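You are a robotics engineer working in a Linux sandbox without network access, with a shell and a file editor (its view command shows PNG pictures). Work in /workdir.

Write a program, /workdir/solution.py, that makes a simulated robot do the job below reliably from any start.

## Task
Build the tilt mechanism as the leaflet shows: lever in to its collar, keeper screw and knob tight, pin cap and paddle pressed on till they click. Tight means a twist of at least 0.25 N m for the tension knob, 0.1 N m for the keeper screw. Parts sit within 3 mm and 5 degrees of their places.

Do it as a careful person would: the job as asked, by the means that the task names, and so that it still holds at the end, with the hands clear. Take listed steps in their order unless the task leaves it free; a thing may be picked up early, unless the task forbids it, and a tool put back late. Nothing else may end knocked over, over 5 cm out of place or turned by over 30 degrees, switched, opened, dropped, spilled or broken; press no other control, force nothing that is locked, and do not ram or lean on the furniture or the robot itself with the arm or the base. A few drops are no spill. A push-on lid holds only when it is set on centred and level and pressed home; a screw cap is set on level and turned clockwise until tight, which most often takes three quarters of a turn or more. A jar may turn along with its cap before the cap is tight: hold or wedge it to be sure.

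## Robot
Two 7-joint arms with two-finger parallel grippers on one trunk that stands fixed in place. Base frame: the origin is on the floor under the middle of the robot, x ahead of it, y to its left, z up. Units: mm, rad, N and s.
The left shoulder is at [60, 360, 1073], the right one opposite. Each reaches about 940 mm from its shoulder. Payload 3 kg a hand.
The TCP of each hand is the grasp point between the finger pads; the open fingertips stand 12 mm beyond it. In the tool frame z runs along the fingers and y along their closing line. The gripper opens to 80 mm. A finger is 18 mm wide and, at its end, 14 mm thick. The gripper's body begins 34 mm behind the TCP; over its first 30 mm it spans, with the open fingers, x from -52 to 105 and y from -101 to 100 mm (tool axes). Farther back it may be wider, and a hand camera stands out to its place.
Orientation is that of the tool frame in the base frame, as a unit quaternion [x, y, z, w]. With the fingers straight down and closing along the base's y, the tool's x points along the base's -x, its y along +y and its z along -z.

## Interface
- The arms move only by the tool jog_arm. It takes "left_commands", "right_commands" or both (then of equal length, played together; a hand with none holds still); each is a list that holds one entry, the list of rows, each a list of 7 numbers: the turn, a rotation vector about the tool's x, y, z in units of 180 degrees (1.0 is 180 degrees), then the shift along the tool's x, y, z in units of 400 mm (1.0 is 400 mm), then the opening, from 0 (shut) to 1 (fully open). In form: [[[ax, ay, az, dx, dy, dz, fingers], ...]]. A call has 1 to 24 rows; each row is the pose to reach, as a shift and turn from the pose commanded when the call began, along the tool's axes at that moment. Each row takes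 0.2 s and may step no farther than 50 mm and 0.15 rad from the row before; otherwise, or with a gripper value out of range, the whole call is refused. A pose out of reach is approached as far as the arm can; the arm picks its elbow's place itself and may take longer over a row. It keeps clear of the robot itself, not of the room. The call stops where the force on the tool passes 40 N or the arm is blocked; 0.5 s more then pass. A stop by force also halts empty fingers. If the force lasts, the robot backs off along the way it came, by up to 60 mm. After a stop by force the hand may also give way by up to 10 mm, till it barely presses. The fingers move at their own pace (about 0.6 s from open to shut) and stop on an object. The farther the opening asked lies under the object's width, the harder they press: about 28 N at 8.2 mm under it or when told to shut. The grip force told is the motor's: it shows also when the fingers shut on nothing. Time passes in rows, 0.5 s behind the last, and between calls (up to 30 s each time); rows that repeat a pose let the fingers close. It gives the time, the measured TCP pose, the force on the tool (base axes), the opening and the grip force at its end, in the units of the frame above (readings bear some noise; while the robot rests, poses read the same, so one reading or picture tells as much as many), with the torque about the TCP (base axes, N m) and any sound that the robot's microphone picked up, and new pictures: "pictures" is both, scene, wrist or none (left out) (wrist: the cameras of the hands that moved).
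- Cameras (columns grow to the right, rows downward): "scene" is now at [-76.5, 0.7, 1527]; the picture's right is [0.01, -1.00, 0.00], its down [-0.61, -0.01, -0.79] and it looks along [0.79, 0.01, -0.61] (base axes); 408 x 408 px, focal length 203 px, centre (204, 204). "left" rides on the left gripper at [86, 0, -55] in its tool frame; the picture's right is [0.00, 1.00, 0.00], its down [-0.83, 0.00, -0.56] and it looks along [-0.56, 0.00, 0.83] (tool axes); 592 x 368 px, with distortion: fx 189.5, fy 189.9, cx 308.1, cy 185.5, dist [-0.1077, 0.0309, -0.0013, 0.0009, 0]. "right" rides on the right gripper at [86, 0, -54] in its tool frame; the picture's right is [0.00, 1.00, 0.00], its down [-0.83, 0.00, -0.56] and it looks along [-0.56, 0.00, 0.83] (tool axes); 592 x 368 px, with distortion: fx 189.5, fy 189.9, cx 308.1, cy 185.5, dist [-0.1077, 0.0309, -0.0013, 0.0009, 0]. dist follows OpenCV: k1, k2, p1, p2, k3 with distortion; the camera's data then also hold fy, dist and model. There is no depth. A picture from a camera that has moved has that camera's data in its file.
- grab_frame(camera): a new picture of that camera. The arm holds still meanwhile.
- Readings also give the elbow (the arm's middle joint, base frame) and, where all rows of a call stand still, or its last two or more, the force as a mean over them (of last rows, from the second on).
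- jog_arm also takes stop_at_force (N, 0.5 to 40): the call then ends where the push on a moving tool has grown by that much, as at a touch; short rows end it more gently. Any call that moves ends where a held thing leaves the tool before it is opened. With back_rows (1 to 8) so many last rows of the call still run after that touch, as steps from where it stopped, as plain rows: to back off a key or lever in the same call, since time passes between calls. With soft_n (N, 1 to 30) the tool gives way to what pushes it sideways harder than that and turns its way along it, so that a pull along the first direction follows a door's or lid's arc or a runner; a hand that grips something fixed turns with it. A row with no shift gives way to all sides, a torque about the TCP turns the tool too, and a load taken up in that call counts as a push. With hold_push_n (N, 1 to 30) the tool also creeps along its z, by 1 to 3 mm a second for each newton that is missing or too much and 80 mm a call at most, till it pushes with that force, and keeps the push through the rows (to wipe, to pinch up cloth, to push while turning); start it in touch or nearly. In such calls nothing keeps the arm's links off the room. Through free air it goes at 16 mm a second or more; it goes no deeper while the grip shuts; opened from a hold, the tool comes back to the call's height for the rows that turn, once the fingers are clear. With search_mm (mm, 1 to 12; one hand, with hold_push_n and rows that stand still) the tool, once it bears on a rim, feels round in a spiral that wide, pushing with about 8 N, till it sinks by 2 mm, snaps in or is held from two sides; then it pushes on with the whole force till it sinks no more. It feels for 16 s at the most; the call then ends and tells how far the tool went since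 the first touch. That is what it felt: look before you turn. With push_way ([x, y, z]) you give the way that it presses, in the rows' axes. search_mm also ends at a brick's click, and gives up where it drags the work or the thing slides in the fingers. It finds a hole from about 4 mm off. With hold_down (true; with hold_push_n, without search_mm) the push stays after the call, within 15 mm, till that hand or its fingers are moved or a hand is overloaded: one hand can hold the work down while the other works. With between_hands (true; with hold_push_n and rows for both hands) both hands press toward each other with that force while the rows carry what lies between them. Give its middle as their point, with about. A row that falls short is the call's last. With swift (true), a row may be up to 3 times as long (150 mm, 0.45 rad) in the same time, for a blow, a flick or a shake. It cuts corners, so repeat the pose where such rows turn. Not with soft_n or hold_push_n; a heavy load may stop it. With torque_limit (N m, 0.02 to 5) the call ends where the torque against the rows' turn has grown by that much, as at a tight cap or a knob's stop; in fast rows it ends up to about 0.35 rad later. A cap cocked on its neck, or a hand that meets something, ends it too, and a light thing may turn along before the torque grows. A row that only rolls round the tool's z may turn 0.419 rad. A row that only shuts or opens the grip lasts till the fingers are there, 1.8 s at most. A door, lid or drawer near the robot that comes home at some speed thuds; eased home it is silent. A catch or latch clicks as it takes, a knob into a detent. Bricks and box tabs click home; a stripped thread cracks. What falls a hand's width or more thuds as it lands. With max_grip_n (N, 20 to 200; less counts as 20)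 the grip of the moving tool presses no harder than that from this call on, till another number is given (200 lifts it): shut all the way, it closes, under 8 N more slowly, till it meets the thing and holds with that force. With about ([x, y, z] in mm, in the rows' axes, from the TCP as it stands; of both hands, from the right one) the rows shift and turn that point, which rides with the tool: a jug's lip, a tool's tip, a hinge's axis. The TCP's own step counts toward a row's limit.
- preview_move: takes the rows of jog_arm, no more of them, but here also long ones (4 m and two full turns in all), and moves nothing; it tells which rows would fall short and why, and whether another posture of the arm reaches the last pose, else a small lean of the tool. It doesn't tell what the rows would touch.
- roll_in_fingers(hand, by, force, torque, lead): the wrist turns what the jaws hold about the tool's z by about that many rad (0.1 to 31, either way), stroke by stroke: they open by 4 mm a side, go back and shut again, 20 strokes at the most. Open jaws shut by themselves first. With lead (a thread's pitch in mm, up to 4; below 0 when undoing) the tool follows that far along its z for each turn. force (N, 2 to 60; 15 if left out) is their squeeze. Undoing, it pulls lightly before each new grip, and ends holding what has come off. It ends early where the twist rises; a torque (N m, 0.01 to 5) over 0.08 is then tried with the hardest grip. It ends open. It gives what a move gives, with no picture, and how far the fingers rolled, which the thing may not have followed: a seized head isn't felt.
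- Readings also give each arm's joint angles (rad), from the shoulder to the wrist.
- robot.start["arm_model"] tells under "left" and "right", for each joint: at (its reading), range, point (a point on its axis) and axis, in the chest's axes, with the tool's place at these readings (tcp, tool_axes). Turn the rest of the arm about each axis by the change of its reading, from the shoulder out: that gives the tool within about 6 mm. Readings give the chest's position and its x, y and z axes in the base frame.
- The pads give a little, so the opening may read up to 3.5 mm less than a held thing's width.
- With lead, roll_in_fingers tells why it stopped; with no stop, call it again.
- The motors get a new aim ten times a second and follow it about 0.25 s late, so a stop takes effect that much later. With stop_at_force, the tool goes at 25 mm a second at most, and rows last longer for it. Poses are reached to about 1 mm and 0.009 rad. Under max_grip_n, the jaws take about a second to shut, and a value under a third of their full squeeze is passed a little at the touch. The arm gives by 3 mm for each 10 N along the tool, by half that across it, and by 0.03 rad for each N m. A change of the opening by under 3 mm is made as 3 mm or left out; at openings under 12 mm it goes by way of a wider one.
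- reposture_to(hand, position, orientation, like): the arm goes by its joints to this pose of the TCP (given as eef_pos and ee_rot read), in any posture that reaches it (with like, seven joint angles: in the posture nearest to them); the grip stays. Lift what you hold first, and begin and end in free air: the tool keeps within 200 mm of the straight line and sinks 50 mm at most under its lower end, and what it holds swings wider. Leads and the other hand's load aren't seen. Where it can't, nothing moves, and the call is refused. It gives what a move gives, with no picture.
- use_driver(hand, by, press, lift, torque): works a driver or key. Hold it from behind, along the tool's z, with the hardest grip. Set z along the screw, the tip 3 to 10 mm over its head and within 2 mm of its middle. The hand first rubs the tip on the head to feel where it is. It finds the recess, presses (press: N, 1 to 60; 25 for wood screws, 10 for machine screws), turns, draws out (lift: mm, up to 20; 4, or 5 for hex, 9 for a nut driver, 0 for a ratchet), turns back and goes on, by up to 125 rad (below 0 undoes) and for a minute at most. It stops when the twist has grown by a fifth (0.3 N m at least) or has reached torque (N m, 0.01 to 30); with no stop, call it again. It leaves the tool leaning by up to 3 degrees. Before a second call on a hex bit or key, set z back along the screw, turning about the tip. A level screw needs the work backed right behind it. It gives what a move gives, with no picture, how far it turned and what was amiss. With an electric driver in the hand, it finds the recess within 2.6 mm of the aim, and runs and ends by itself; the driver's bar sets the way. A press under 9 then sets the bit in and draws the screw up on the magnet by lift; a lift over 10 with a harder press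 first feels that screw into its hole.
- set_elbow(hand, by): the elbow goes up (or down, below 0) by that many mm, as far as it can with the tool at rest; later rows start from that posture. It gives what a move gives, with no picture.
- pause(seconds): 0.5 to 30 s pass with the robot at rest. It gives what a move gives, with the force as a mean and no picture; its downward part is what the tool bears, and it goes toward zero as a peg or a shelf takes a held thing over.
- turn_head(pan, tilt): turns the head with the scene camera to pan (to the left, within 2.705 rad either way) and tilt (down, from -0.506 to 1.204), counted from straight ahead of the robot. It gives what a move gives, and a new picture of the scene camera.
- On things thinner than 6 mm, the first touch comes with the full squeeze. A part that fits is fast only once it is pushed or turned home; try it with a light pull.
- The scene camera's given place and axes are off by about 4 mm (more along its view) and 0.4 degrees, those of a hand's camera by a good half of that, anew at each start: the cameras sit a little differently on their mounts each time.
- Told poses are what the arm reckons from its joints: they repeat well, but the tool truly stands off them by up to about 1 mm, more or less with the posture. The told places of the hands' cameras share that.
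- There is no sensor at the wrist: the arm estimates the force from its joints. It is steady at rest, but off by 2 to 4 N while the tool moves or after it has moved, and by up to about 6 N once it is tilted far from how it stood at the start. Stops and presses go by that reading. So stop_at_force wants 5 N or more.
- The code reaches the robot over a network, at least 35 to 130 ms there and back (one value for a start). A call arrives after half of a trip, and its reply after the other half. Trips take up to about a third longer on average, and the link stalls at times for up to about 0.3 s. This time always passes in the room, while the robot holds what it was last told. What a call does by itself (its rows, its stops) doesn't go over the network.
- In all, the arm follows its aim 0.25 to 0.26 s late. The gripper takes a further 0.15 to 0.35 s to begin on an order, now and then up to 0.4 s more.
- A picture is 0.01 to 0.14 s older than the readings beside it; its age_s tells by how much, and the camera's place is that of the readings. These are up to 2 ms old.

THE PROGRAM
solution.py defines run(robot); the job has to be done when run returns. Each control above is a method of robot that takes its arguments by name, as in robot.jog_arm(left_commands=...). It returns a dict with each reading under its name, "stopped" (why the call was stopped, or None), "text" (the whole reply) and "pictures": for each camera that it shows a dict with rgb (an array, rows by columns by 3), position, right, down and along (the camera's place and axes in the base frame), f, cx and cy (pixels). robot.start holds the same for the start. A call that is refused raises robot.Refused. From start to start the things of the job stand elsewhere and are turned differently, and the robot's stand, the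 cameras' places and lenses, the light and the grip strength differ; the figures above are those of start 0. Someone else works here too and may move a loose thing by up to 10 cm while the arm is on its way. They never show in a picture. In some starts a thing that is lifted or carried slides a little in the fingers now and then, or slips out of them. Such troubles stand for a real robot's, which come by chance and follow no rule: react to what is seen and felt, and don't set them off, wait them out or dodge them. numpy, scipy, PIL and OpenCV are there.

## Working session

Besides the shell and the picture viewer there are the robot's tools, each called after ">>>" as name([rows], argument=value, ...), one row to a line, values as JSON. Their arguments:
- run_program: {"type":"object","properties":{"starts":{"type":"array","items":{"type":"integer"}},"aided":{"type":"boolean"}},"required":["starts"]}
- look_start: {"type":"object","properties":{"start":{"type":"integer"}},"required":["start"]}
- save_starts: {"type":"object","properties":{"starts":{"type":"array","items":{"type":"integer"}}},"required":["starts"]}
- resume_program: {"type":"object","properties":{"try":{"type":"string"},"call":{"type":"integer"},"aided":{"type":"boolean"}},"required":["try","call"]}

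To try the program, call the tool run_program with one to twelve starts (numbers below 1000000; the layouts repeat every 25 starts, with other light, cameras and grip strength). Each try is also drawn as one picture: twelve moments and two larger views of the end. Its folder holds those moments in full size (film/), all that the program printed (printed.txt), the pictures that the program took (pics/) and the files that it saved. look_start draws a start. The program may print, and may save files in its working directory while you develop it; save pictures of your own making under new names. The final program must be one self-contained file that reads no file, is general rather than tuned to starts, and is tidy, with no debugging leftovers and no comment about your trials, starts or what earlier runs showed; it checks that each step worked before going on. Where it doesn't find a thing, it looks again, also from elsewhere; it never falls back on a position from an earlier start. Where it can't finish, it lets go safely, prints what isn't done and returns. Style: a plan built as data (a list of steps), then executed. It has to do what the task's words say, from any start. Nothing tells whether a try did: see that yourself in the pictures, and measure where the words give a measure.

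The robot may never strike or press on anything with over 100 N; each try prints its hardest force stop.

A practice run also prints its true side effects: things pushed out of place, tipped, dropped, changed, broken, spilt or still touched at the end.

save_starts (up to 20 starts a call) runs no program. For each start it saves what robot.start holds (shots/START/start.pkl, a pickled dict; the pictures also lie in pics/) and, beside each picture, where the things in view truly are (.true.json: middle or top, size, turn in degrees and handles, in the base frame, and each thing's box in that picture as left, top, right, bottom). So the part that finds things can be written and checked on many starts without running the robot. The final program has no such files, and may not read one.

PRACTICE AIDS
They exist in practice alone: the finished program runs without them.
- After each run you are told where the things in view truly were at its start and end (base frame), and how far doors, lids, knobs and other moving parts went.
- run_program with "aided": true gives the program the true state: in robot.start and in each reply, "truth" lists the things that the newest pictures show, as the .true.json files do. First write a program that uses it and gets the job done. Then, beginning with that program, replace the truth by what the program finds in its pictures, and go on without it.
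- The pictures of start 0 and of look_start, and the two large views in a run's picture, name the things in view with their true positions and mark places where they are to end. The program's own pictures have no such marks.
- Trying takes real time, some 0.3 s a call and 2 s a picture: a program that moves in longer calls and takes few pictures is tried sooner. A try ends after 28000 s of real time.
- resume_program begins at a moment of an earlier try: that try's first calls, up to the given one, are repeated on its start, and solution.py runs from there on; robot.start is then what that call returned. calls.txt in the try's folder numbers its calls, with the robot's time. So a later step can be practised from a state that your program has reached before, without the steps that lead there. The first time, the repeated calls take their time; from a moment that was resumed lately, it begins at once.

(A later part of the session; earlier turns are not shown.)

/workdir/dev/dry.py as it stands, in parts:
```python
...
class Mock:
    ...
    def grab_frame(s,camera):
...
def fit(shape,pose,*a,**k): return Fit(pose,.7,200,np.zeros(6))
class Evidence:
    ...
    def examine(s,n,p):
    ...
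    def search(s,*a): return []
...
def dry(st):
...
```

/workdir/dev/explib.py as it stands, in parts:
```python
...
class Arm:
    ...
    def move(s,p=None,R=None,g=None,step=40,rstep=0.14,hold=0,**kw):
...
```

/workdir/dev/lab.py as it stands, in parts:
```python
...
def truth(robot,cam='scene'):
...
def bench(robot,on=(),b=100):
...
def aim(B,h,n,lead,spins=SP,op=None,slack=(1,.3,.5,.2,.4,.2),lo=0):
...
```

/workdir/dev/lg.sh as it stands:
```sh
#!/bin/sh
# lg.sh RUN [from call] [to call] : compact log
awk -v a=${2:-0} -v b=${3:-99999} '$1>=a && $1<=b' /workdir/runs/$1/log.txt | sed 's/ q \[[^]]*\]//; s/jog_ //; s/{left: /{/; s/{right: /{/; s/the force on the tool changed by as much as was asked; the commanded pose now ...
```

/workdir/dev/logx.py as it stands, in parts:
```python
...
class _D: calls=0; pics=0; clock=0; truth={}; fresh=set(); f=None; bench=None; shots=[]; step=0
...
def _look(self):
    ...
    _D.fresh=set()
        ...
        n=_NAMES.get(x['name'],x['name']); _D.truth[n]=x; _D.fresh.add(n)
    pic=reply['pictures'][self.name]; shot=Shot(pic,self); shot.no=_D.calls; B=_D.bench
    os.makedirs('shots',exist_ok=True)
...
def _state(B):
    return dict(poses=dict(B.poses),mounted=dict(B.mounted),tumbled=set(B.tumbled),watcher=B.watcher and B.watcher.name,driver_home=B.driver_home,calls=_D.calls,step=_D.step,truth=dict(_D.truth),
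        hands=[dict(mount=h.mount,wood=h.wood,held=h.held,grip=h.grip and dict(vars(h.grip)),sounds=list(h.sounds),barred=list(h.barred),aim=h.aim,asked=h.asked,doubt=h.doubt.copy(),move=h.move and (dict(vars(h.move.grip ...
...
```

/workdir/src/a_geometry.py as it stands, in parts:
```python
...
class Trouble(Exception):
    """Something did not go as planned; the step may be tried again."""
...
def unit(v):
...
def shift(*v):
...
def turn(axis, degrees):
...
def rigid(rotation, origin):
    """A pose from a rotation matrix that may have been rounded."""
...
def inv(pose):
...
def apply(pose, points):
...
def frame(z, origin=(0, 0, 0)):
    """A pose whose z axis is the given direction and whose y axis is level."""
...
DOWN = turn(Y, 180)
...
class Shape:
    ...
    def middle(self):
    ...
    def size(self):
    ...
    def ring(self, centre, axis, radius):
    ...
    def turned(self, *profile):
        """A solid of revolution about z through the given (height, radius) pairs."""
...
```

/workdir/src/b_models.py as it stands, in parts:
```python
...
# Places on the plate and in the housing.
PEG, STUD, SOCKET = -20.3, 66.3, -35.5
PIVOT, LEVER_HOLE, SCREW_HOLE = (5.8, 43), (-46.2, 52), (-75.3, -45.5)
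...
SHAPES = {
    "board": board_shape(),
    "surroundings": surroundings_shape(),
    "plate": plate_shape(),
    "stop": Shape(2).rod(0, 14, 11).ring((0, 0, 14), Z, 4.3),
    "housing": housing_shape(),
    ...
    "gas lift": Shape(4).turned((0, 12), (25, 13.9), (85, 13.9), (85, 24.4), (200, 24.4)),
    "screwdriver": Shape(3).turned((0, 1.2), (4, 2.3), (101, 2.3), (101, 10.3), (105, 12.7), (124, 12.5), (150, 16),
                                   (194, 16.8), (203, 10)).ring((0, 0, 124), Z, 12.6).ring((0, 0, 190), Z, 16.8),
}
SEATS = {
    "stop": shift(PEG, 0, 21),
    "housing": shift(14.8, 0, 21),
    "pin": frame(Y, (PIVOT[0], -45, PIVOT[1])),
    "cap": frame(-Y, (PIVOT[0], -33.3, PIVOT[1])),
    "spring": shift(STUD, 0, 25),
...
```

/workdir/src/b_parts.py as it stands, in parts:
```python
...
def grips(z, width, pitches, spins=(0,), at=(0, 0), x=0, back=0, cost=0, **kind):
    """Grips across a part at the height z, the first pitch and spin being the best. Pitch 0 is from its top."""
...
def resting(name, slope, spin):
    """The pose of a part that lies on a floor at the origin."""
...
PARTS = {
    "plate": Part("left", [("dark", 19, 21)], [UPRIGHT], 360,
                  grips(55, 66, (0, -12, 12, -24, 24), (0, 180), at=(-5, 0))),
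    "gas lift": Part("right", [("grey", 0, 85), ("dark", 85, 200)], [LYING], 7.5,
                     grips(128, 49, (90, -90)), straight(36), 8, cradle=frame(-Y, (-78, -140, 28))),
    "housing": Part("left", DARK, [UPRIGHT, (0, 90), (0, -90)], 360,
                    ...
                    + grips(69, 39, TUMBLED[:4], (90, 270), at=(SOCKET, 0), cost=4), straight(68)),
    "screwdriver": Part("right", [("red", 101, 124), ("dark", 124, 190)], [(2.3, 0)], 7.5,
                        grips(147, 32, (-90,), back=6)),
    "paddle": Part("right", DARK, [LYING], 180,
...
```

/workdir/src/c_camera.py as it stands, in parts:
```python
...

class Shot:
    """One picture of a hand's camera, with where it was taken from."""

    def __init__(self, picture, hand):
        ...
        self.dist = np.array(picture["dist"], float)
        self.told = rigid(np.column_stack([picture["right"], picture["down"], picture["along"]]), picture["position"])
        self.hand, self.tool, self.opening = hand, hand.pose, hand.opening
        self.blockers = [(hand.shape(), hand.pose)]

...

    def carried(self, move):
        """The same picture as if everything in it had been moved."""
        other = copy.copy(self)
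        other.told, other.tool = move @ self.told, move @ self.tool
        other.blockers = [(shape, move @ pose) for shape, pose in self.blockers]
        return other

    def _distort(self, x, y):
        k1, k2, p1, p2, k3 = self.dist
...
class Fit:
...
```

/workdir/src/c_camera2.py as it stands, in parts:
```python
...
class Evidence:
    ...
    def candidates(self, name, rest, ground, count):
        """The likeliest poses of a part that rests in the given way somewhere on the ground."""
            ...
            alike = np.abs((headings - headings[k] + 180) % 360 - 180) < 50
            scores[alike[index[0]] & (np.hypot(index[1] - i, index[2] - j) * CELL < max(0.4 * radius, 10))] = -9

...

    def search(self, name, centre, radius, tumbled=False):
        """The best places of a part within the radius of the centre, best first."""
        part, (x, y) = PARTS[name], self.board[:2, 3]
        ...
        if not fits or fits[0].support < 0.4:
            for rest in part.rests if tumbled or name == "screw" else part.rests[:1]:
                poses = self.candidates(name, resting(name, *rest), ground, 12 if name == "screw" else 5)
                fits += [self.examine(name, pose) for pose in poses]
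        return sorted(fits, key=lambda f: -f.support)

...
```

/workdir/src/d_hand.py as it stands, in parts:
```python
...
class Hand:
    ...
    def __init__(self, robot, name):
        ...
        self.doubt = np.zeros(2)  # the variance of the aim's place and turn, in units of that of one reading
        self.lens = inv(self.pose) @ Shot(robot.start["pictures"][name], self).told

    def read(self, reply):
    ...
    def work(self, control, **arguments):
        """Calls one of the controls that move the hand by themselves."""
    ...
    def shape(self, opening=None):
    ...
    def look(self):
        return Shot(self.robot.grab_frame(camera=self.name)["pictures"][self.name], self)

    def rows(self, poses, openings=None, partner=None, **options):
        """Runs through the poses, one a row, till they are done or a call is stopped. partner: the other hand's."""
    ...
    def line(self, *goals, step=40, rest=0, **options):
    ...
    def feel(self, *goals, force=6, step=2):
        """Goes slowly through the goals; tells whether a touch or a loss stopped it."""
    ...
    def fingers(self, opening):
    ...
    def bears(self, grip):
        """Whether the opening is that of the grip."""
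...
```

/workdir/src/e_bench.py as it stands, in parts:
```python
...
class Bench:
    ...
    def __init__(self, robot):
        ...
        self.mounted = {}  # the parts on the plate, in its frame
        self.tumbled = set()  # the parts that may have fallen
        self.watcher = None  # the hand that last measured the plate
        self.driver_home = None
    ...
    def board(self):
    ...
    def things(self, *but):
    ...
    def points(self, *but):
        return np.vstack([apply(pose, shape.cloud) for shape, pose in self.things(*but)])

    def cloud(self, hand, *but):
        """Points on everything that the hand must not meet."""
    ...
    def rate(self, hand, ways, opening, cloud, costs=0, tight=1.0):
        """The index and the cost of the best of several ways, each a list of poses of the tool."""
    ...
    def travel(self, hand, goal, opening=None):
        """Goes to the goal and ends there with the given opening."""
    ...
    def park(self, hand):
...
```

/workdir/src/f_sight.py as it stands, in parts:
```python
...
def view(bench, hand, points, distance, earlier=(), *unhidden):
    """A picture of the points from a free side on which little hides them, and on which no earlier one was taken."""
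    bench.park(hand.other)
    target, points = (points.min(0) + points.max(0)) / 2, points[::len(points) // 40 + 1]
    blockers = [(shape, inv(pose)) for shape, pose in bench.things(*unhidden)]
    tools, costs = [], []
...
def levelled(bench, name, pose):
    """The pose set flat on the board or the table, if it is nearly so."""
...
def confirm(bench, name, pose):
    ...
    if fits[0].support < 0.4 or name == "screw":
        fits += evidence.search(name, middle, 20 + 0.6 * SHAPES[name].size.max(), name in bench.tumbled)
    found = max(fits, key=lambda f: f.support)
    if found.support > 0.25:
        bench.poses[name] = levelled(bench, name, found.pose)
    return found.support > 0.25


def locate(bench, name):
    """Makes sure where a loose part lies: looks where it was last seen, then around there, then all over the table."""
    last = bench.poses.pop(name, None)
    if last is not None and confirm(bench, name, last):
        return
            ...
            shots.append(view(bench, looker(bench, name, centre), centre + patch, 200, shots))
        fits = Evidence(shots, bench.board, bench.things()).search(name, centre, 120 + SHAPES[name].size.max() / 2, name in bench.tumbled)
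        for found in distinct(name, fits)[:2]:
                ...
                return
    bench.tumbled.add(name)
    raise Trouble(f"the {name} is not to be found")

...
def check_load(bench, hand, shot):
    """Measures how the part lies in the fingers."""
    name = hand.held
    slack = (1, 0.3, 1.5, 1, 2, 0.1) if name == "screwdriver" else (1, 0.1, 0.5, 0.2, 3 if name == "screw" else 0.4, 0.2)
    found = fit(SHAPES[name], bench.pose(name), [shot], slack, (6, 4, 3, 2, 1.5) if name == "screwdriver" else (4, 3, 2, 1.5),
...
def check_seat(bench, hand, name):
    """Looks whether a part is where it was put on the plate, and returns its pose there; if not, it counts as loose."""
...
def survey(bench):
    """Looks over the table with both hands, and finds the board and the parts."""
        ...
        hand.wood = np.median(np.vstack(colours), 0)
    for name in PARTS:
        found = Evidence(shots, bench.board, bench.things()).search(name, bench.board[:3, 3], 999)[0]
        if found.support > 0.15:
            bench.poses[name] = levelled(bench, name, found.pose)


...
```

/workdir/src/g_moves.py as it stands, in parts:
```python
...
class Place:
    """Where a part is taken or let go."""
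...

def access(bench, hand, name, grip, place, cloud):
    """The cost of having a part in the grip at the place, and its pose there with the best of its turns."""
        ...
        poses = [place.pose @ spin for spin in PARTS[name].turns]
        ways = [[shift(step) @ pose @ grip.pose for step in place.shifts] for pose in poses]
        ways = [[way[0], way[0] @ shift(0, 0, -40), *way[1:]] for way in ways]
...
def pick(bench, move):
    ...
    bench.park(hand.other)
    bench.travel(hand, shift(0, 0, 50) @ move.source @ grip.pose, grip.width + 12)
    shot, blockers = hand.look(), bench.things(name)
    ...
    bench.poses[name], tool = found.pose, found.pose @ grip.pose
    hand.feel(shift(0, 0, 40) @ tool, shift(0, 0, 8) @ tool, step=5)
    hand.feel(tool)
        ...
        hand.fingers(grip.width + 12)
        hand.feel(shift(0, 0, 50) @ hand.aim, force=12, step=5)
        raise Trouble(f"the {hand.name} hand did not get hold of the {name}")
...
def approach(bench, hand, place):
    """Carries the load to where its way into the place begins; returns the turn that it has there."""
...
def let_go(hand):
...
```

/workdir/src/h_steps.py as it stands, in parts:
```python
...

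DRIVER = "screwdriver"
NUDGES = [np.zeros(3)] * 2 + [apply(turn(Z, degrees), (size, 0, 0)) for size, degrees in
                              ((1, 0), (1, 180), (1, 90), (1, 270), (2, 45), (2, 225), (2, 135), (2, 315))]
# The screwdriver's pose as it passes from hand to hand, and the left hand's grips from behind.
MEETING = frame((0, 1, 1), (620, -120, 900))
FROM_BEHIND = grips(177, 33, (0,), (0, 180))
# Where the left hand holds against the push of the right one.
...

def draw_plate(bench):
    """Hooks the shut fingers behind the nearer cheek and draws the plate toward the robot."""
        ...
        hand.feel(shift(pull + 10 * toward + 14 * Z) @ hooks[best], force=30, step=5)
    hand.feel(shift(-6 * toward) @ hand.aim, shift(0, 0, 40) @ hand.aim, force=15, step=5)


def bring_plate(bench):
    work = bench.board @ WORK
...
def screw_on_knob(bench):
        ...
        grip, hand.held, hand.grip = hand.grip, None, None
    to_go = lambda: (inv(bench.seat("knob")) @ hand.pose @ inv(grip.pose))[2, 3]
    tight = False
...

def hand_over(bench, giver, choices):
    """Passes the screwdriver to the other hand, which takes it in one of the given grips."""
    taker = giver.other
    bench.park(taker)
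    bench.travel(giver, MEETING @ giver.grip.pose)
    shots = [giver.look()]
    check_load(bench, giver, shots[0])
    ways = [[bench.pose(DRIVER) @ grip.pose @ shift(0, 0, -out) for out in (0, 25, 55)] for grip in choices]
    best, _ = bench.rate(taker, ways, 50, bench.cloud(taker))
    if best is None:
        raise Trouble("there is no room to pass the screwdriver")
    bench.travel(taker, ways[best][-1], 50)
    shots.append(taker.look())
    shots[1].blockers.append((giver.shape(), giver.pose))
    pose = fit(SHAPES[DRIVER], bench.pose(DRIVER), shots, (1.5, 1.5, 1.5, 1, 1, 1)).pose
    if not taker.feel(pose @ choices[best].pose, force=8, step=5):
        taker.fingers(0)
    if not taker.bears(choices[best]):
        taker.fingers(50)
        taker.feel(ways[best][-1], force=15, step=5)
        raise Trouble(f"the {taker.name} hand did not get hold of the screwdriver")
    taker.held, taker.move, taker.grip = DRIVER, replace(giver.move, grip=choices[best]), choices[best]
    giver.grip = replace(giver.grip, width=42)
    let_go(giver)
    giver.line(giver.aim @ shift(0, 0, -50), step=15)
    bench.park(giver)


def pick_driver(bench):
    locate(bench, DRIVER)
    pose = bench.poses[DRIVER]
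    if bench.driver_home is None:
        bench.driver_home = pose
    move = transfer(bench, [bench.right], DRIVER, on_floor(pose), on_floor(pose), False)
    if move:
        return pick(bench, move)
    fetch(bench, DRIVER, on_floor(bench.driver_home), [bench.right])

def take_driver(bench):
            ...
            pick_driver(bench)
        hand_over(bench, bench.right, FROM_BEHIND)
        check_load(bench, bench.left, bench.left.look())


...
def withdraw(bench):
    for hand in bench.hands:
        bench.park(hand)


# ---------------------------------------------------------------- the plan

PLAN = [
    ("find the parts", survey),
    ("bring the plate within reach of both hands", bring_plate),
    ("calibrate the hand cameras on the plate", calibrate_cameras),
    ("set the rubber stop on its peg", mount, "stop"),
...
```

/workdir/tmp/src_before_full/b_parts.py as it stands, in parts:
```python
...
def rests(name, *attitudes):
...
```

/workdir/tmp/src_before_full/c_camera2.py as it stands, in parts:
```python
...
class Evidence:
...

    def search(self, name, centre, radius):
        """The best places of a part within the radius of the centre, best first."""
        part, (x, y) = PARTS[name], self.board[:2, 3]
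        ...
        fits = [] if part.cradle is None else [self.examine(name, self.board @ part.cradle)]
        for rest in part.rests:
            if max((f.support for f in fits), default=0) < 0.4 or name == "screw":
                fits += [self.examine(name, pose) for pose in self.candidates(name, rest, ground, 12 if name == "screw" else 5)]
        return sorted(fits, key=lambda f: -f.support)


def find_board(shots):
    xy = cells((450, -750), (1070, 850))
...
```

View /workdir/tmp/k.png

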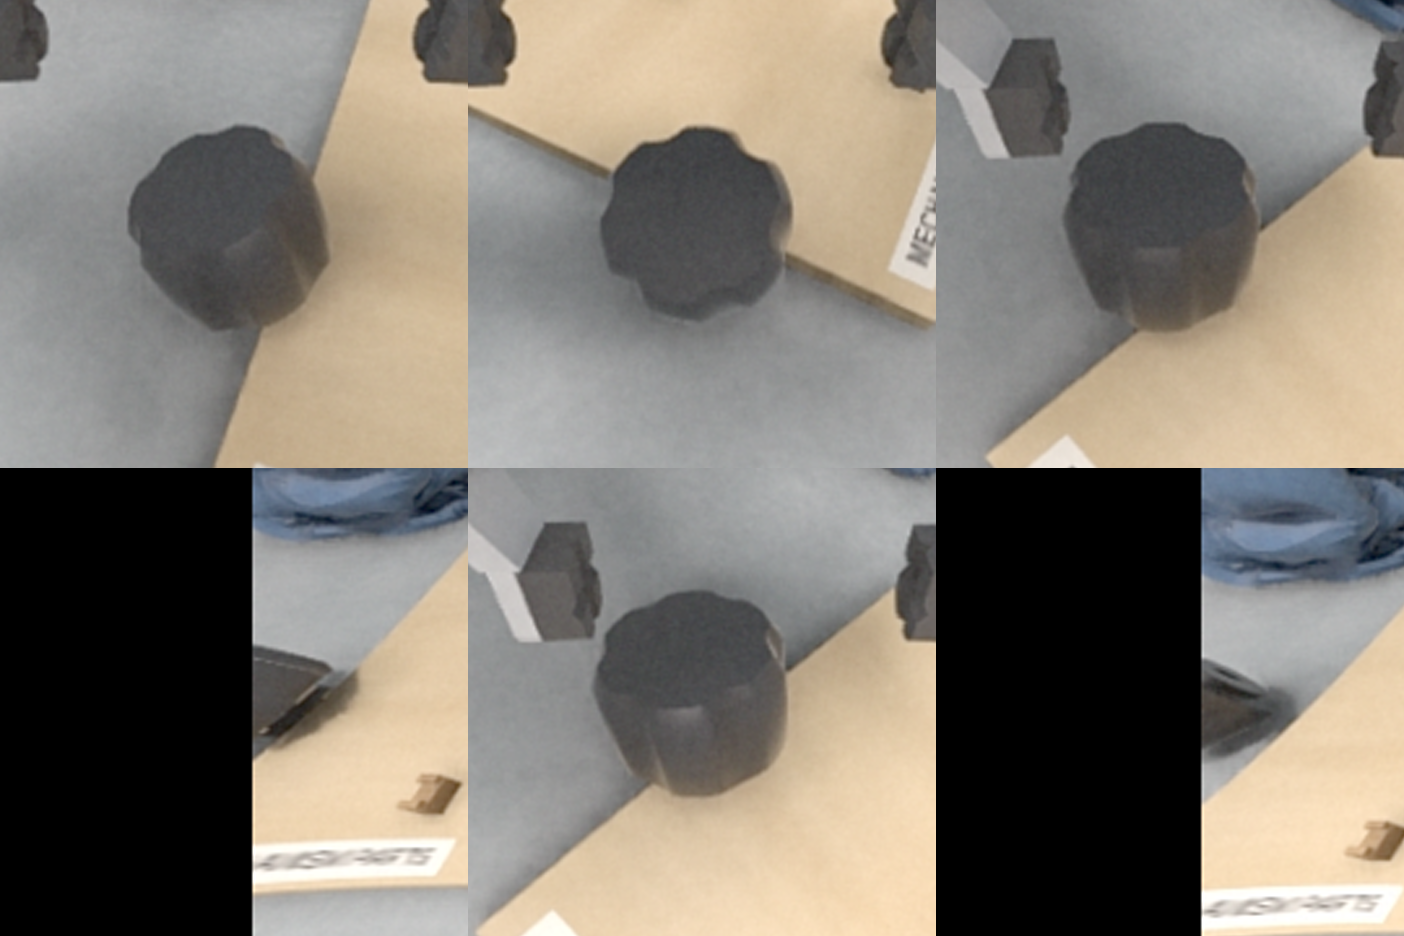

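```bash
cd /workdir; cp -r src tmp/src_028; cat > /tmp/p1.py <<'EOF'
import re
def sub(f,a,b,n=1):
    p='/workdir/src/'+f; s=open(p).read()
    assert s.count(a)>=1,(f,a)
    assert n==0 or s.count(a)==n,(f,a,s.count(a))
    open(p,'w').write(s.replace(a,b))
EOF
cat > /tmp/p2.py <<'EOF'
exec(open('/tmp/p1.py').read())
# H
sub('c_camera.py','''class Shot:
''','''def camera_pose(picture):
    return rigid(np.column_stack([picture["right"], picture["down"], picture["along"]]), picture["position"])


class Shot:
''')
sub('c_camera.py','''        self.told = rigid(np.column_stack([picture["right"], picture["down"], picture["along"]]), picture["position"])
        self.hand, self.tool, self.opening = hand, hand.pose, hand.opening
''','''        self.told, self.hand, self.tool, self.opening = camera_pose(picture), hand, hand.pose, hand.opening
''')
sub('c_camera.py','''    def carried(self, move):
        """The same picture as if everything in it had been moved."""
        other = copy.copy(self)
        other.told, other.tool = move @ self.told, move @ self.tool
        other.blockers = [(shape, move @ pose) for shape, pose in self.blockers]
        return other

''','')
sub('d_hand.py','inv(self.pose) @ Shot(robot.start["pictures"][name], self).told','inv(self.pose) @ camera_pose(robot.start["pictures"][name])')
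sub('d_hand.py','''        return Shot(self.robot.grab_frame(camera=self.name)["pictures"][self.name], self)
''','''        picture = self.robot.grab_frame(camera=self.name)["pictures"][self.name]
        self.pose = camera_pose(picture) @ inv(self.lens)
        return Shot(picture, self)
''')
sub('b_models.py','PEG, STUD, SOCKET = -20.3, 66.3, -35.5','PEG, STUD, SOCKET = -20.3, 65.4, -35.5')
# D
sub('e_bench.py','''        self.tumbled = set()  # the parts that may have fallen
''','''        self.missing = {}  # where parts that are being looked for were last; the hands still keep clear of there
''')
sub('e_bench.py','''        return np.vstack([apply(pose, shape.cloud) for shape, pose in self.things(*but)])
''','''        ghosts = [(SHAPES[name], pose) for name, pose in self.missing.items() if name not in self.poses]
        return np.vstack([apply(pose, shape.cloud) for shape, pose in self.things(*but) + ghosts])
''')
sub('f_sight.py','''.max(), name in bench.tumbled)
    found = max(fits, key=lambda f: f.support)
    if found.support > 0.25:
        bench.poses[name] = levelled(bench, name, found.pose)
    return found.support > 0.25
''','''.max())
    found = max(fits, key=lambda f: f.support)
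    if found.support > 0.21:
        bench.poses[name] = levelled(bench, name, found.pose)
        bench.missing.pop(name, None)
    return name in bench.poses
''')
sub('f_sight.py','''    last = bench.poses.pop(name, None)
''','''    if name in bench.poses:
        bench.missing[name] = bench.poses.pop(name)
    last = bench.missing.get(name)
''')
sub('f_sight.py',', 120 + SHAPES[name].size.max() / 2, name in bench.tumbled)',', 120 + SHAPES[name].size.max() / 2)')
sub('f_sight.py','''    bench.tumbled.add(name)
''','',2)
sub('h_steps.py','''            bench.tumbled.add(name)
''','')
sub('e_bench.py','''pose in self.missing.items() if name not in self.poses]''','''pose in self.missing.items()]''')
sub('c_camera2.py','''    def search(self, name, centre, radius, tumbled=False):
        """The best places of a part within the radius of the centre, best first."""''','''    def search(self, name, centre, radius):
        """The best places of a part within the radius of the centre, best first; a fallen part needs more support."""''')
sub('c_camera2.py','''            for rest in part.rests if tumbled or name == "screw" else part.rests[:1]:
                poses = self.candidates(name, resting(name, *rest), ground, 12 if name == "screw" else 5)
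                fits += [self.examine(name, pose) for pose in poses]
''','''            for rest in part.rests:
                fallen = rest != part.rests[0] and name != "screw"
                if not fallen or max(found.support for found in fits) < 0.33:
                    poses = self.candidates(name, resting(name, *rest), ground, 12 if name == "screw" else 6)
                    found = [self.examine(name, pose) for pose in poses]
                    fits += [replace(f, support=f.support * (0.75 if fallen else 1)) for f in found]
''')
sub('c_camera2.py','max(0.4 * radius, 10)','max(0.55 * radius, 10)')
# A
sub('f_sight.py','''    for name in PARTS:
        found = Evidence(shots, bench.board, bench.things()).search(name, bench.board[:3, 3], 999)[0]
        if found.support > 0.15:
            bench.poses[name] = levelled(bench, name, found.pose)
''','''    for least, name in itertools.product((0.33, 0.15), PARTS):
        if name not in bench.poses:
            found = Evidence(shots, bench.board, bench.things()).search(name, bench.board[:3, 3], 999)[0]
            if found.support > least:
                bench.poses[name] = levelled(bench, name, found.pose)
''')
# E
sub('g_moves.py','''def access(bench''','''def slid(tool, step):
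    """The tool moved by as much of the step as lets the open fingers slide past what is between them."""
    return shift(step - tool[:3, 1] * (tool[:3, 1] @ step)) @ tool


def access(bench''')
sub('g_moves.py','ways = [[shift(step) @ pose @ grip.pose for step in place.shifts] for pose in poses]','ways = [[slid(pose @ grip.pose, step) for step in place.shifts] for pose in poses]')
sub('g_moves.py','bench.travel(hand, shift(0, 0, 50) @ move.source @ grip.pose, grip.width + 12)','bench.travel(hand, slid(move.source @ grip.pose, 50 * Z), grip.width + 12)')
sub('g_moves.py','hand.feel(shift(0, 0, 40) @ tool, shift(0, 0, 8) @ tool, step=5)','hand.feel(slid(tool, 40 * Z), slid(tool, 8 * Z), step=5)')
sub('g_moves.py','hand.feel(shift(0, 0, 50) @ hand.aim, force=12, step=5)','hand.feel(slid(hand.aim, 50 * Z), force=12, step=5)')
# F
sub('h_steps.py','''def draw_plate(bench):''','''def hold_board(bench, hand):
    """Presses the board down with the shut fingers; the push lasts till the hand is moved."""
    spots = apply(bench.board, list(itertools.product((-150, -110, -70, -30), hand.side * np.arange(260, 440, 35), [17])))
    ways = [[shift(spot + up * Z) @ turn(Z, roll) @ DOWN for up in (0, 70)] for spot in spots for roll in (0, 45, -45, 90, -90)]
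    best, _ = bench.rate(hand, ways, 0, bench.cloud(hand), tight=6)
    if best is None:
        raise Trouble("there is no room to hold the board")
    bench.travel(hand, ways[best][1], 0)
    hand.feel(shift(0, 0, -8) @ ways[best][0], step=3)
    hand.rows([hand.aim] * 6, hold_push_n=20, hold_down=True)


def draw_plate(bench):''')
sub('h_steps.py','''    bench.park(hand.other)
    bench.travel(hand, shift(0, 0, 40) @ hooks[best], 0)
''','''    bench.park(hand)
    hold_board(bench, hand.other)
    bench.travel(hand, shift(0, 0, 40) @ hooks[best], 0)
''')
sub('h_steps.py','''shift(0, 0, 40) @ hand.aim, force=15, step=5)

''','''shift(0, 0, 40) @ hand.aim, force=15, step=5)
    hand.other.line(shift(0, 0, 30) @ hand.other.aim, step=6)

''')
# C
a=open('/workdir/src/h_steps.py').read(); i=a.index('    to_go = lambda'); j=a.index('def hand_over')
a=a[:i]+'''    to_go, tight = (bench.mounted["knob"] - SEATS["knob"])[2, 3], False
    for _ in range(8):
        reply = hand.work("roll_in_fingers", by=20, force=30, torque=0.4, lead=KNOB_LEAD)
        to_go, tight = to_go - reply["fingers rolled"] * KNOB_LEAD / (2 * np.pi), "twist" in (reply["stopped"] or "")
        if reply["stopped"] or to_go < -5:
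            break
    if tight and to_go > 3.5:  # it has jammed on the way down
        hand.work("roll_in_fingers", by=-3, force=30, torque=1, lead=-KNOB_LEAD)
    bench.mounted["knob"] = SEATS["knob"] @ shift(0, 0, 0 if tight and to_go < 3.5 else np.clip(to_go, 5, 10))
    hand.asked = 0
    hand.fingers(grip.width + 10)
    hand.feel(shift(0, 0, 45) @ hand.aim, force=12, step=5)
    if not (tight and to_go < 3.5):
        raise Trouble("the knob is not down and tight")
    check_seat(bench, hand, "knob")


'''+a[j:]
a=a.replace('DRIVER = "screwdriver"\n','DRIVER = "screwdriver"\nKNOB_LEAD = 1.5\n')
open('/workdir/src/h_steps.py','w').write(a)
EOF
python3 /tmp/p2.py; sed -i 's/tumbled=set(B.tumbled)/missing=dict(B.missing)/; s/B.poses,B.mounted,B.tumbled,B.driver_home=s\[.poses.\],s\[.mounted.\],s\[.tumbled.\],s\[.driver_home.\]/B.poses,B.mounted,B.missing,B.driver_home=s["poses"],s["mounted"],s.get("missing",{}),s["driver_home"]/' dev/logx.py dev/ls.py; sed -i "s/pic=reply\['pictures'\]\[self.name\]; shot=/pic=reply['pictures'][self.name]; self.pose=camera_pose(pic)@inv(self.lens); shot=/" dev/logx.py; grep -n "tumbled" src/*.py dev/logx.py dev/ls.py dev/dry.py dev/t4.py; cat dev/t4.py; cat dev/dry.py | head -80
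```

```text
exec(open('dev/off.py').read()); exec(open('dev/offshot.py').read()); exec(open('dev/surv.py').read())
import sys
np.set_printoptions(precision=1)
for st in map(int,sys.argv[1:]):
    B,shots,T=loadsurvey(st); t0=time.time()
    for h in B.hands: find_pads(h,[s for s in shots if s.hand is h][:3])
    B.poses['board']=B.poses['surroundings']=bp=find_board(shots).pose
    g=apply(bp,np.array([(x,y,0) for x in range(-160,161,10) for y in range(-430,431,10)]))
    for h in B.hands: h.wood=np.median(np.vstack([s.sample(s.smooth,s.project(g[s.sees(g)])) for s in shots if s.hand is h]),0)
    line=''
    for n in PARTS:
        sh=SHAPES[n]; ev=Evidence(shots,bp,B.things()); out=ev.search(n,bp[:3,3],999); f=out[0]; B.poses[n]=f.pose
        m=apply(f.pose,sh.middle); x=T.get(n)
        other=[o for o in out[1:] if norm(apply(o.pose,sh.middle)-m)>8 or angle(o.pose[:3,2],f.pose[:3,2])>60 or (n in('plate','housing','keeper') and angle(o.pose[:3,0],f.pose[:3,0])>30)]
        e=m-x['centre'] if x else m
        ye=(heading(f.pose)-heading(tpose(n,x))+180)%360-180 if n in('plate','housing','keeper') else 0
        te=angle(f.pose[:3,2],Z)-x['tilt'] if x and n!='screwdriver' else 0
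        bad=norm(e)>4.5 or abs(ye)>3 or abs(te)>6
        line+='%s %d/%d '%(n[:4],100*f.support,100*other[0].support if other else 0)
        if bad: print('  !!',st,n,e,'yaw %.1f tilt %.0f sup %.2f paint %.2f'%(ye,te,f.support,ev.painted(n,f.pose)),x and x['centre'],x and x['tilt'])
    print(st,line,'%.0fs'%(time.time()-t0))
"""dry run with an ideal robot and ideal sight: python3 dev/dry.py [-v] STARTS"""
exec(open('/workdir/dev/base.py').read())
V='-v' in sys.argv; SEED=int(os.environ.get('SEED',0))
class Mock:
    class Refused(Exception): pass
    def __init__(s,st):
        s.start=pickle.load(open(f'/workdir/shots/{st}/start.pkl','rb')); s.h={n:Hand(s,n) for n in('left','right')}
        s.t=s.n=s.pics=0; s.width={'left':0,'right':0}; s.both=0; s.short=0
    def reply(s,stopped=None,text='',**more):
        r={'stopped':stopped,'text':text,'clock':s.t,'pictures':{},**more}; s.n+=1
        for n,h in s.h.items():
            r.update({n+'_eef_pos':h.pose[:3,3],n+'_ee_rot':Rotation.from_matrix(h.pose[:3,:3]).as_quat(),n+'_opening':h.opening,n+'_joint angles':h.joints,n+'_force':[0,0,0],n+'_moment':[0,0,0],n+'_grasp_force':0})
        return r
    def jog_arm(s,left_commands=None,right_commands=None,**o):
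        stopped=None; text=''
        for n,c in (('left',left_commands),('right',right_commands)):
            if not c: continue
            h=s.h[n]; base=last=h.pose; assert 1<=len(c[0])<=24; rows=c[0]
            if o.get('stop_at_force')==5 and h.opening<1: rows=rows[:5]; stopped='row %d touch'%len(rows)
            for row in rows:
                row=np.array(row); p=base@twist(np.r_[row[3:6]*400,row[:3]*180]); d=inv(last)@p; rv=rotvec(d)
                assert norm(d[:3,3])<=50.01 and norm(rv)<=8.59,(d,rv)
                s.t+=max(.2,norm(d[:3,3])/25) if 'stop_at_force' in o else .2
                q,ok=h.arm.solve(p[None],h.joints); h.joints=q[0]; last=p; h.pose=p if ok[0] else h.arm.forward(q)[0][0]; s.short+=not ok[0]
                if V and not ok[0]: print('  short',n,p[:3,3].round(),p[:3,2].round(2).tolist(),q[0].round(2).tolist(),round(apart(p,h.pose),1),[f.name for f in __import__('traceback').extract_stack()][3:-3])
            if row[6]*80>h.opening+1: s.width[n]=s.width[n] if h.opening<1 else 0
            h.opening=max(row[6]*80,s.width[n])
        if left_commands and right_commands:
            s.both+=1; text='heard: snap' if s.both%4==3 else ''
        s.t+=.6; return s.reply(stopped,text)
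    def grab_frame(s,camera):
        r=s.reply(); p=dict(s.start['pictures'][camera]); s.pics+=1
        c=s.h[camera].pose@s.h[camera].lens; p.update(position=c[:3,3],right=c[:3,0],down=c[:3,1],along=c[:3,2])
        r['pictures']={camera:p}; return r
    def roll_in_fingers(s,hand,**a):
        h=s.h[hand]; h.pose=h.pose@shift(0,0,7); s.t+=170; return s.reply('the twist rose')
    def use_driver(s,hand,**a):
        h=s.h[hand]; h.pose=h.pose@shift(0,0,14); s.t+=145; return s.reply('the twist has grown',turned=38)
def fit(shape,pose,*a,**k): return Fit(pose,.7,200,np.zeros(6))
class Evidence:
    def __init__(s,*a): pass
    def weigh(s,n,f): return f
    def examine(s,n,p):
        if n=='screw' and -.6<p[2,2]<0: p=shift(*apply(p,SHAPES[n].middle)[:2],float(floor(BOARDPOSE,p[:3,3])))@turn(Z,np.degrees(np.arctan2(p[1,2],p[0,2])))@resting(n,14,0)
        return Fit(p,.7,200,np.zeros(6))
    def search(s,*a): return []
calibrate=lambda h,s,p=None:p
def survey(b): b.poses['plate']=shift(790-b.poses['plate'][0,3],0,0)@b.poses['plate']
def dry(st):
    global pick,hand_over,BOARDPOSE
    M=Mock(st); B=Bench(M); log=[]; t0=time.time()
    B.poses=world(st,SEED); BOARDPOSE=B.board
    for h in B.hands: sethand(M.h[h.name],parked(h)); h.read(M.reply()); h.aim=h.pose
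    _pick,_over=pick,hand_over
    def pick(b,m):
        i=PARTS[m.name].grips.index(m.grip)
        if V or i>1 or m.cost>6: log.append('%s:%s g%d c%.1f'%(m.name,m.hand.name[0],i,m.cost))
        f=m.hand.fingers
        def fingers(o):
            if o==PARTS[m.name].squeeze: M.width[m.hand.name]=m.grip.width
            f(o)
        m.hand.fingers=fingers
        try: _pick(b,m)
        finally: del m.hand.fingers
    def hand_over(b,g,c): M.width[g.other.name]=33; _over(b,g,c)
    try:
        for title,action,*a in PLAN[1:]:
            t1,c1=time.time(),M.t
            try: action(B,*a)
            except Trouble as e:
                log.append('FAIL %s: %s'%(title,e)); pickle.dump((B.poses,B.mounted,[(h.pose,h.joints,h.held,h.grip,h.opening) for h in B.hands]),open(f'/workdir/tmp/dryfail{st}.pkl','wb'))
                if V: raise
                break
            if V: print('%-45s sim %4.0f cpu %4.1f'%(title,M.t-c1,time.time()-t1),log); log.clear()
    finally: pick,hand_over=_pick,_over
    print(st,'sim %.0f calls %d pics %d cpu %.0f short %d'%(M.t,M.n,M.pics,time.time()-t0,M.short),' | '.join(log),flush=True)
if __name__=='__main__':
    for st in [int(a) for a in sys.argv[1:] if a!='-v']: dry(st)
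```

```bash
cd /workdir; W=200 sh dev/lg.sh 028_start1 390 460 | grep -v "SEARCH\|LOOK\|EXAM" | grep -i "pick\|hand_over\|FIT\|driv\|let_go" | head -34; grep -h "op\b\|opening" runs/023_start19/log.txt runs/024_start19/log.txt 2>/dev/null | head -0
```

```text
 393 890.5 FIT check_load screw shots [393] sup 0.52 n 38 moved [-0.1,0,-0.1] turned [0,0.3,0.0] err[0.7,-0.3,-0.3] tilt 3
 393 890.5 FIT fit_plate plate shots [393] sup 0.57 n 345 moved [-0.1,-0.3,-1.9] turned [0,0,-0.0] err[0.3,-0.4,-1.7] dyaw 0.0 tilt 0
 396 895.0 r {3} p [598.2,141.6,823.7] z [0.97,0.06,-0.24] F [1.6,3.2,1.4] op 17.5 mount>let_go>fingers
 397 897.6 r {10,saf: 12} p [553.8,138.4,833.9] z [0.97,0.06,-0.24] F [1.2,1.8,0.3] op 17.5 mount>let_go>feel
 401 906.4 FIT fit_plate plate shots [401] sup 0.50 n 547 moved [2.7,2.1,-2.3] turned [0,0,-0.0] err[3.0,1.7,-1.9] dyaw -0.0 tilt 0
 401 906.4 FIT check_seat screw shots [401] sup 0.46 n 47 moved [-0.4,0.1,-0.3] turned [0,0.1,0.0] err[-0.2,-0.2,3.3] tilt 0
 401 906.4 ==== STEP 14 drive_screw cpu 38
 405 913.2 CONFIRM screwdriver True err[-1.1,1.7,-1.0] tilt 0 z [0.03,1.0,0.04]
 405 913.2 PICK screwdriver right grip 0 cost 1.1 to [822.6,-234.7,759.0]
406 915.0 r {3} p [823.2,-170,892.2] z [0,-0.01,-1.0] F [0.3,2.7,-1.3] op 44.0 pick>travel>fingers
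407 916.2 r {3} p [826.6,-109.5,860.6] z [0.1,0.03,-0.99] F [0.1,1.8,-0.9] op 44.0 pick>travel>follow
408 918.9 r {3,saf: 12} p [827.4,-88.8,820.2] z [0.13,0.04,-0.99] F [-1.5,2.6,1.0] op 44.0 pick>travel>follow
 409 918.9 FIT pick screwdriver shots [409] sup 0.45 n 97 moved [0.8,-0.3,0.0] turned [0,0,0.1] err[-0.3,1.4,-1.0] tilt 0
410 921.6 r {9,saf: 6} p [828.0,-88.3,778.0] z [0.13,0.04,-0.99] F [0.6,1.0,-0.1] op 44.0 pick>pick>feel
411 923.0 r {4,saf: 6} p [827.4,-88.1,770.4] z [0.13,0.04,-0.99] F [0.5,1.7,-0.1] op 44.0 pick>pick>feel
412 925.0 r {3} p [827.3,-88.4,770.0] z [0.13,0.04,-0.99] F [0.1,1.3,-0.4] op 33.2 pick>pick>fingers
413 926.6 r {5} p [827.9,-88.4,794.9] z [0.13,0.04,-0.99] F [0.3,1.7,-1.9] op 33.2 pick_driver>pick>pick
414 929.6 r {11} p [620.1,-20,1007.4] z [0,0.7,-0.71] F [1.5,0.1,-0.3] op 33.2 hand_over>travel>follow
 415 929.6 FIT check_load screwdriver shots [415] sup 0.40 n 107 moved [0.3,-1.3,1.2] turned [-1.4,-0.2,-0.2] err[-0.7,1.1,0.9] tilt 43
416 931.4 l {3} p [469.2,418.9,1039.5] z [0.01,0,-1.0] F [-1.2,0.8,0.2] op 50.0 hand_over>travel>fingers
417 935.4 l {17} p [610.9,65.6,1062.5] z [0,-0.7,-0.71] F [0,-0.3,-1.5] op 50.0 hand_over>travel>follow
418 936.9 l {1,saf: 12} p [620.8,45.1,1062.9] z [-0.01,-0.73,-0.69] F [-0.3,-0.9,-1.7] op 50.0 hand_over>travel>follow
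 419 936.9 FIT hand_over screwdriver shots [415,419] sup 0.35 n 138 moved [-0.1,-0.7,0.6] turned [0.1,0.1,-0.1] err[-0.6,-0.2,2.2] tilt 43
420 940.0 l {12,saf: 8} p [621.4,4.3,1024.8] z [-0.01,-0.73,-0.69] F [0.1,1.1,-0.4] op 50.0 take_driver>hand_over>feel
421 941.6 l {3} p [620.7,4.6,1024.7] z [0,-0.73,-0.69] F [-0.4,0.6,-0.9] op 33.3 take_driver>hand_over>fingers
422 943.2 r {3} p [620.4,-19.6,1006.7] z [0,0.71,-0.71] F [0.5,-1.0,-3.3] op 50.2 hand_over>let_go>fingers
423 945.5 r {9,saf: 12} p [620.4,-51.2,1038.9] z [0,0.71,-0.71] F [1.8,0,-0.9] op 50.2 hand_over>let_go>feel
 424 947.0 r {4} p [620.3,-86.3,1074.0] z [0,0.71,-0.71] F [0.4,0.5,-0.6] op 50.2 drive_screw>take_driver>hand_over
 426 951.0 FIT check_load screwdriver shots [426] sup 0.31 n 84 moved [-0.8,-1.5,0.2] turned [-0.5,0.4,-0.4] err[-0.8,-1.0,1.2] tilt 43
 428 956.1 FIT check_load screwdriver shots [428] sup 0.28 n 86 moved [-3.9,1.1,-0.9] turned [0.7,2.5,-0.0] err[-6.4,3.9,-0.9] tilt 90
 428 956.1 FIT fit_plate plate shots [428] sup 0.17 n 602 moved [0.7,-2.7,2.2] turned [0,0,-0.3] err[3.7,-1.0,3.3] dyaw -0.4 tilt 0
 429 957.2 l {2,saf: 6} p [606.6,142.1,1033.1] z [0.05,-0.02,-1.0] F [0.8,-1.2,-0.8] op 33.3 drive_screw>feel
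 430 957.2 FIT check_load screwdriver shots [430] sup 0.22 n 87 moved [-0.5,0.4,-0.3] turned [0.2,0.2,0.0] err[-6.7,4.0,-1.6] tilt 92
 430 957.2 FIT fit_plate plate shots [430] sup 0.16 n 581 moved [-0.4,-2.7,2.1] turned [0,0,0.0] err[2.6,-1.0,3.2] dyaw -0.0 tilt 0
```

```bash
cd /workdir; cat > /tmp/p3.py <<'EOF'
exec(open('/tmp/p1.py').read())
sub('b_models.py','''turned((0, 1.2), (4, 2.3), (101, 2.3), (101, 10.3), (105, 12.7), (124, 12.5), (150, 16),
                                   (194, 16.8), (203, 10)).ring((0, 0, 124), Z, 12.6).ring((0, 0, 190), Z, 16.8),''',
'''turned((0, 1.2), (4, 2.3), (103.5, 2.3), (103.5, 10.3), (107.5, 12.7), (126.5, 12.5), (152, 16),
                                   (195.5, 16.8), (204, 10)).ring((0, 0, 126.5), Z, 12.6).ring((0, 0, 191.5), Z, 16.8),''')
sub('b_parts.py','''[("red", 101, 124), ("dark", 124, 190)], [(2.3, 0)], 7.5,
                        grips(147, 32, (-90,), back=6)),''','''[("red", 104, 126), ("dark", 126, 192)], [(2.3, 0)], 7.5,
                        grips(149, 33, (-107, -100), back=5)),''')
sub('h_steps.py','''MEETING = frame((0, 1, 1), (620, -120, 900))
FROM_BEHIND = grips(177, 33, (0,), (0, 180))''','''# The two hands close crosswise, so that each one's pads true up what the other's leave free.
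MEETING = frame((0, 4, 3), (620, -130, 920))
FROM_BEHIND = grips(180, 33, (0,), (90, 270))''')
a=open('/workdir/src/h_steps.py').read(); i=a.index('def hand_over'); j=a.index('def pick_driver')
a=a[:i]+'''def hand_over(bench, giver, choices):
    """Passes the screwdriver to the other hand, which takes it in one of the given grips."""
    taker = giver.other
    bench.park(taker)
    bench.travel(giver, MEETING @ giver.grip.pose)
    shots = [giver.look()]
    check_load(bench, giver, shots[0])
    ways = [[bench.pose(DRIVER) @ grip.pose @ shift(0, 0, -out) for out in (0, 25, 55)] for grip in choices]
    best, _ = bench.rate(taker, ways, 46, bench.cloud(taker), [grip.cost for grip in choices])
    if best is None:
        raise Trouble("there is no room to pass the screwdriver")
    bench.travel(taker, ways[best][-1], 46)
    shots.append(taker.look())
    shots[1].blockers.append((giver.shape(), giver.pose))
    pose = fit(SHAPES[DRIVER], bench.pose(DRIVER), shots, (1.5, 1.5, 1.5, 1, 1, 1)).pose
    if not taker.feel(pose @ choices[best].pose, force=8, step=5):
        taker.fingers(0)
    if not taker.bears(choices[best]):
        taker.fingers(46)
        taker.feel(ways[best][-1], force=15, step=5)
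        raise Trouble(f"the {taker.name} hand did not get hold of the screwdriver")
    taker.held, taker.move, taker.grip = DRIVER, replace(giver.move, grip=choices[best]), choices[best]
    giver.grip = replace(giver.grip, width=38)
    let_go(giver)
    giver.line(giver.aim @ shift(0, 0, -50), step=15)
    bench.park(giver)


def sight_tip(bench, hand):
    """Measures against the bare board where the tip of the screwdriver is."""
    spots = apply(bench.board, list(itertools.product(range(-110, 1, 10), range(100, 390, 10), [0])))
    spot = spots[cKDTree(bench.points(DRIVER)[:, :2]).query(spots[:, :2])[0].argmax()]
    approach(bench, hand, Place(shift(spot), np.outer((45, 50), Z), 0))
    shot = hand.look()


'''+a[j:]
open('/workdir/src/h_steps.py','w').write(a)
sub('h_steps.py','''        hand_over(bench, bench.right, FROM_BEHIND)
        check_load(bench, bench.left, bench.left.look())
''','''        hand_over(bench, bench.right, FROM_BEHIND)
    sight_tip(bench, bench.left)
''')
sub('f_sight.py','''    slack = (1, 0.3, 1.5, 1, 2, 0.1) if name == "screwdriver" else''','''    slack = (1, 0.3, 1.5, 0.3, 0.3, 0.1) if name == "screwdriver" else''')
EOF
python3 /tmp/p3.py; python3 - <<'EOF'
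p='/workdir/dev/dry.py'; s=open(p).read()
s=s.replace("Fit(pose,.7,200,np.zeros(6))","Fit(pose,.7,200)").replace("Fit(p,.7,200,np.zeros(6))","Fit(p,.7,200)")
s=s.replace("return s.reply('the twist rose')","return s.reply('the twist rose',**{'fingers rolled':41})")
s=s.replace("def survey(b): b.poses['plate']=shift(790-b.poses['plate'][0,3],0,0)@b.poses['plate']","def survey(b): b.poses['plate']=shift(790-b.poses['plate'][0,3],0,0)@b.poses['plate']\nfind_tip=lambda *a:np.zeros(3)")
open(p,'w').write(s)
EOF
export OMP_NUM_THREADS=1; cat dev/dryall.sh; sh dev/dryall.sh 0 6 11 19 10 17
```

```text
cd /workdir; export OMP_NUM_THREADS=1 OPENBLAS_NUM_THREADS=1
echo ${@:-$(seq 0 19)} | tr ' ' '\n' | xargs -P2 -n1 python3 dev/dry.py 2>&1 | sed 's/ calls [0-9]*//; s/ short 0//; s/ | paddle:r g[12] c[0-9.]*//; s/pin:l g2 c[0-9.]*//' | sort -n
0 sim 1184 pics 103 cpu 29 housing:l g11 c2.7 | screw:r g16 c3.3
6 sim 1182 pics 103 cpu 30 
10 sim 1275 pics 109 cpu 38  | screw:r g66 c3.1
11 sim 1232 pics 103 cpu 39 short 3 plate:l g2 c0.6
17 sim 1203 pics 103 cpu 36 short 1  | screw:r g121 c3.7
19 sim 1161 pics 99 cpu 27 paddle:r g2 c1.6
```

```bash
cd /workdir; cat > dev/col1.py <<'EOF'


def screw_views(B):
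    h=B.right; t=np.array(_D.truth['screw']['centre'],float) if 'screw' in _D.truth else B.middle('screw')
    B.park(B.left)
    for k,az in enumerate((-100,-65,-30,0,30,65,100,-100,-45,0,45,100)):
        tools=[];costs=[]
        for daz,tilt,far in itertools.product((0,12,-12),(0,-11,12),(1,1.2,1.4)):
            tool=turn(Z,az+daz)@turn(Y,tilt)@DOWN; cam=tool@h.lens
            d=cam[:3,2] if k<7 else unit(turn(Z,az+daz)[:3,:3]@(0.18,0,-1))
            eye=t-d*(132 if k<7 else 108)*far
            tools.append(shift(eye-cam[:3,3])@tool); costs.append(abs(daz)/12+abs(tilt)/12+5*(far-1))
        best,_=B.rate(h,[[x] for x in tools],80,B.cloud(h),costs,12)
        if best is None: continue
        try: B.travel(h,tools[best],80); h.look()
        except Trouble: pass
def tip2(B):
    h=B.left
    h.line(h.aim@turn(Z,-25*np.sign(h.joints[6]))); h.look()
    h.line(shift(0,0,-25)@h.aim); h.look()
PLAN[3:]=[('screw views',screw_views),('take',take_driver),('tip2',tip2),('return',return_driver),('withdraw',withdraw)]
EOF
cat dev/build.sh; sh dev/build.sh dev/logx.py dev/col1.py; ls tmp/cfg.json; python3 -c "import solution"
```

```text
#!/bin/sh
# build.sh [extra files]: concatenates src/*.py and the extras into solution.py
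cd /workdir; cat src/*.py "$@" > solution.py; python3 -m py_compile solution.py
ls: cannot access 'tmp/cfg.json': No such file or directory
```

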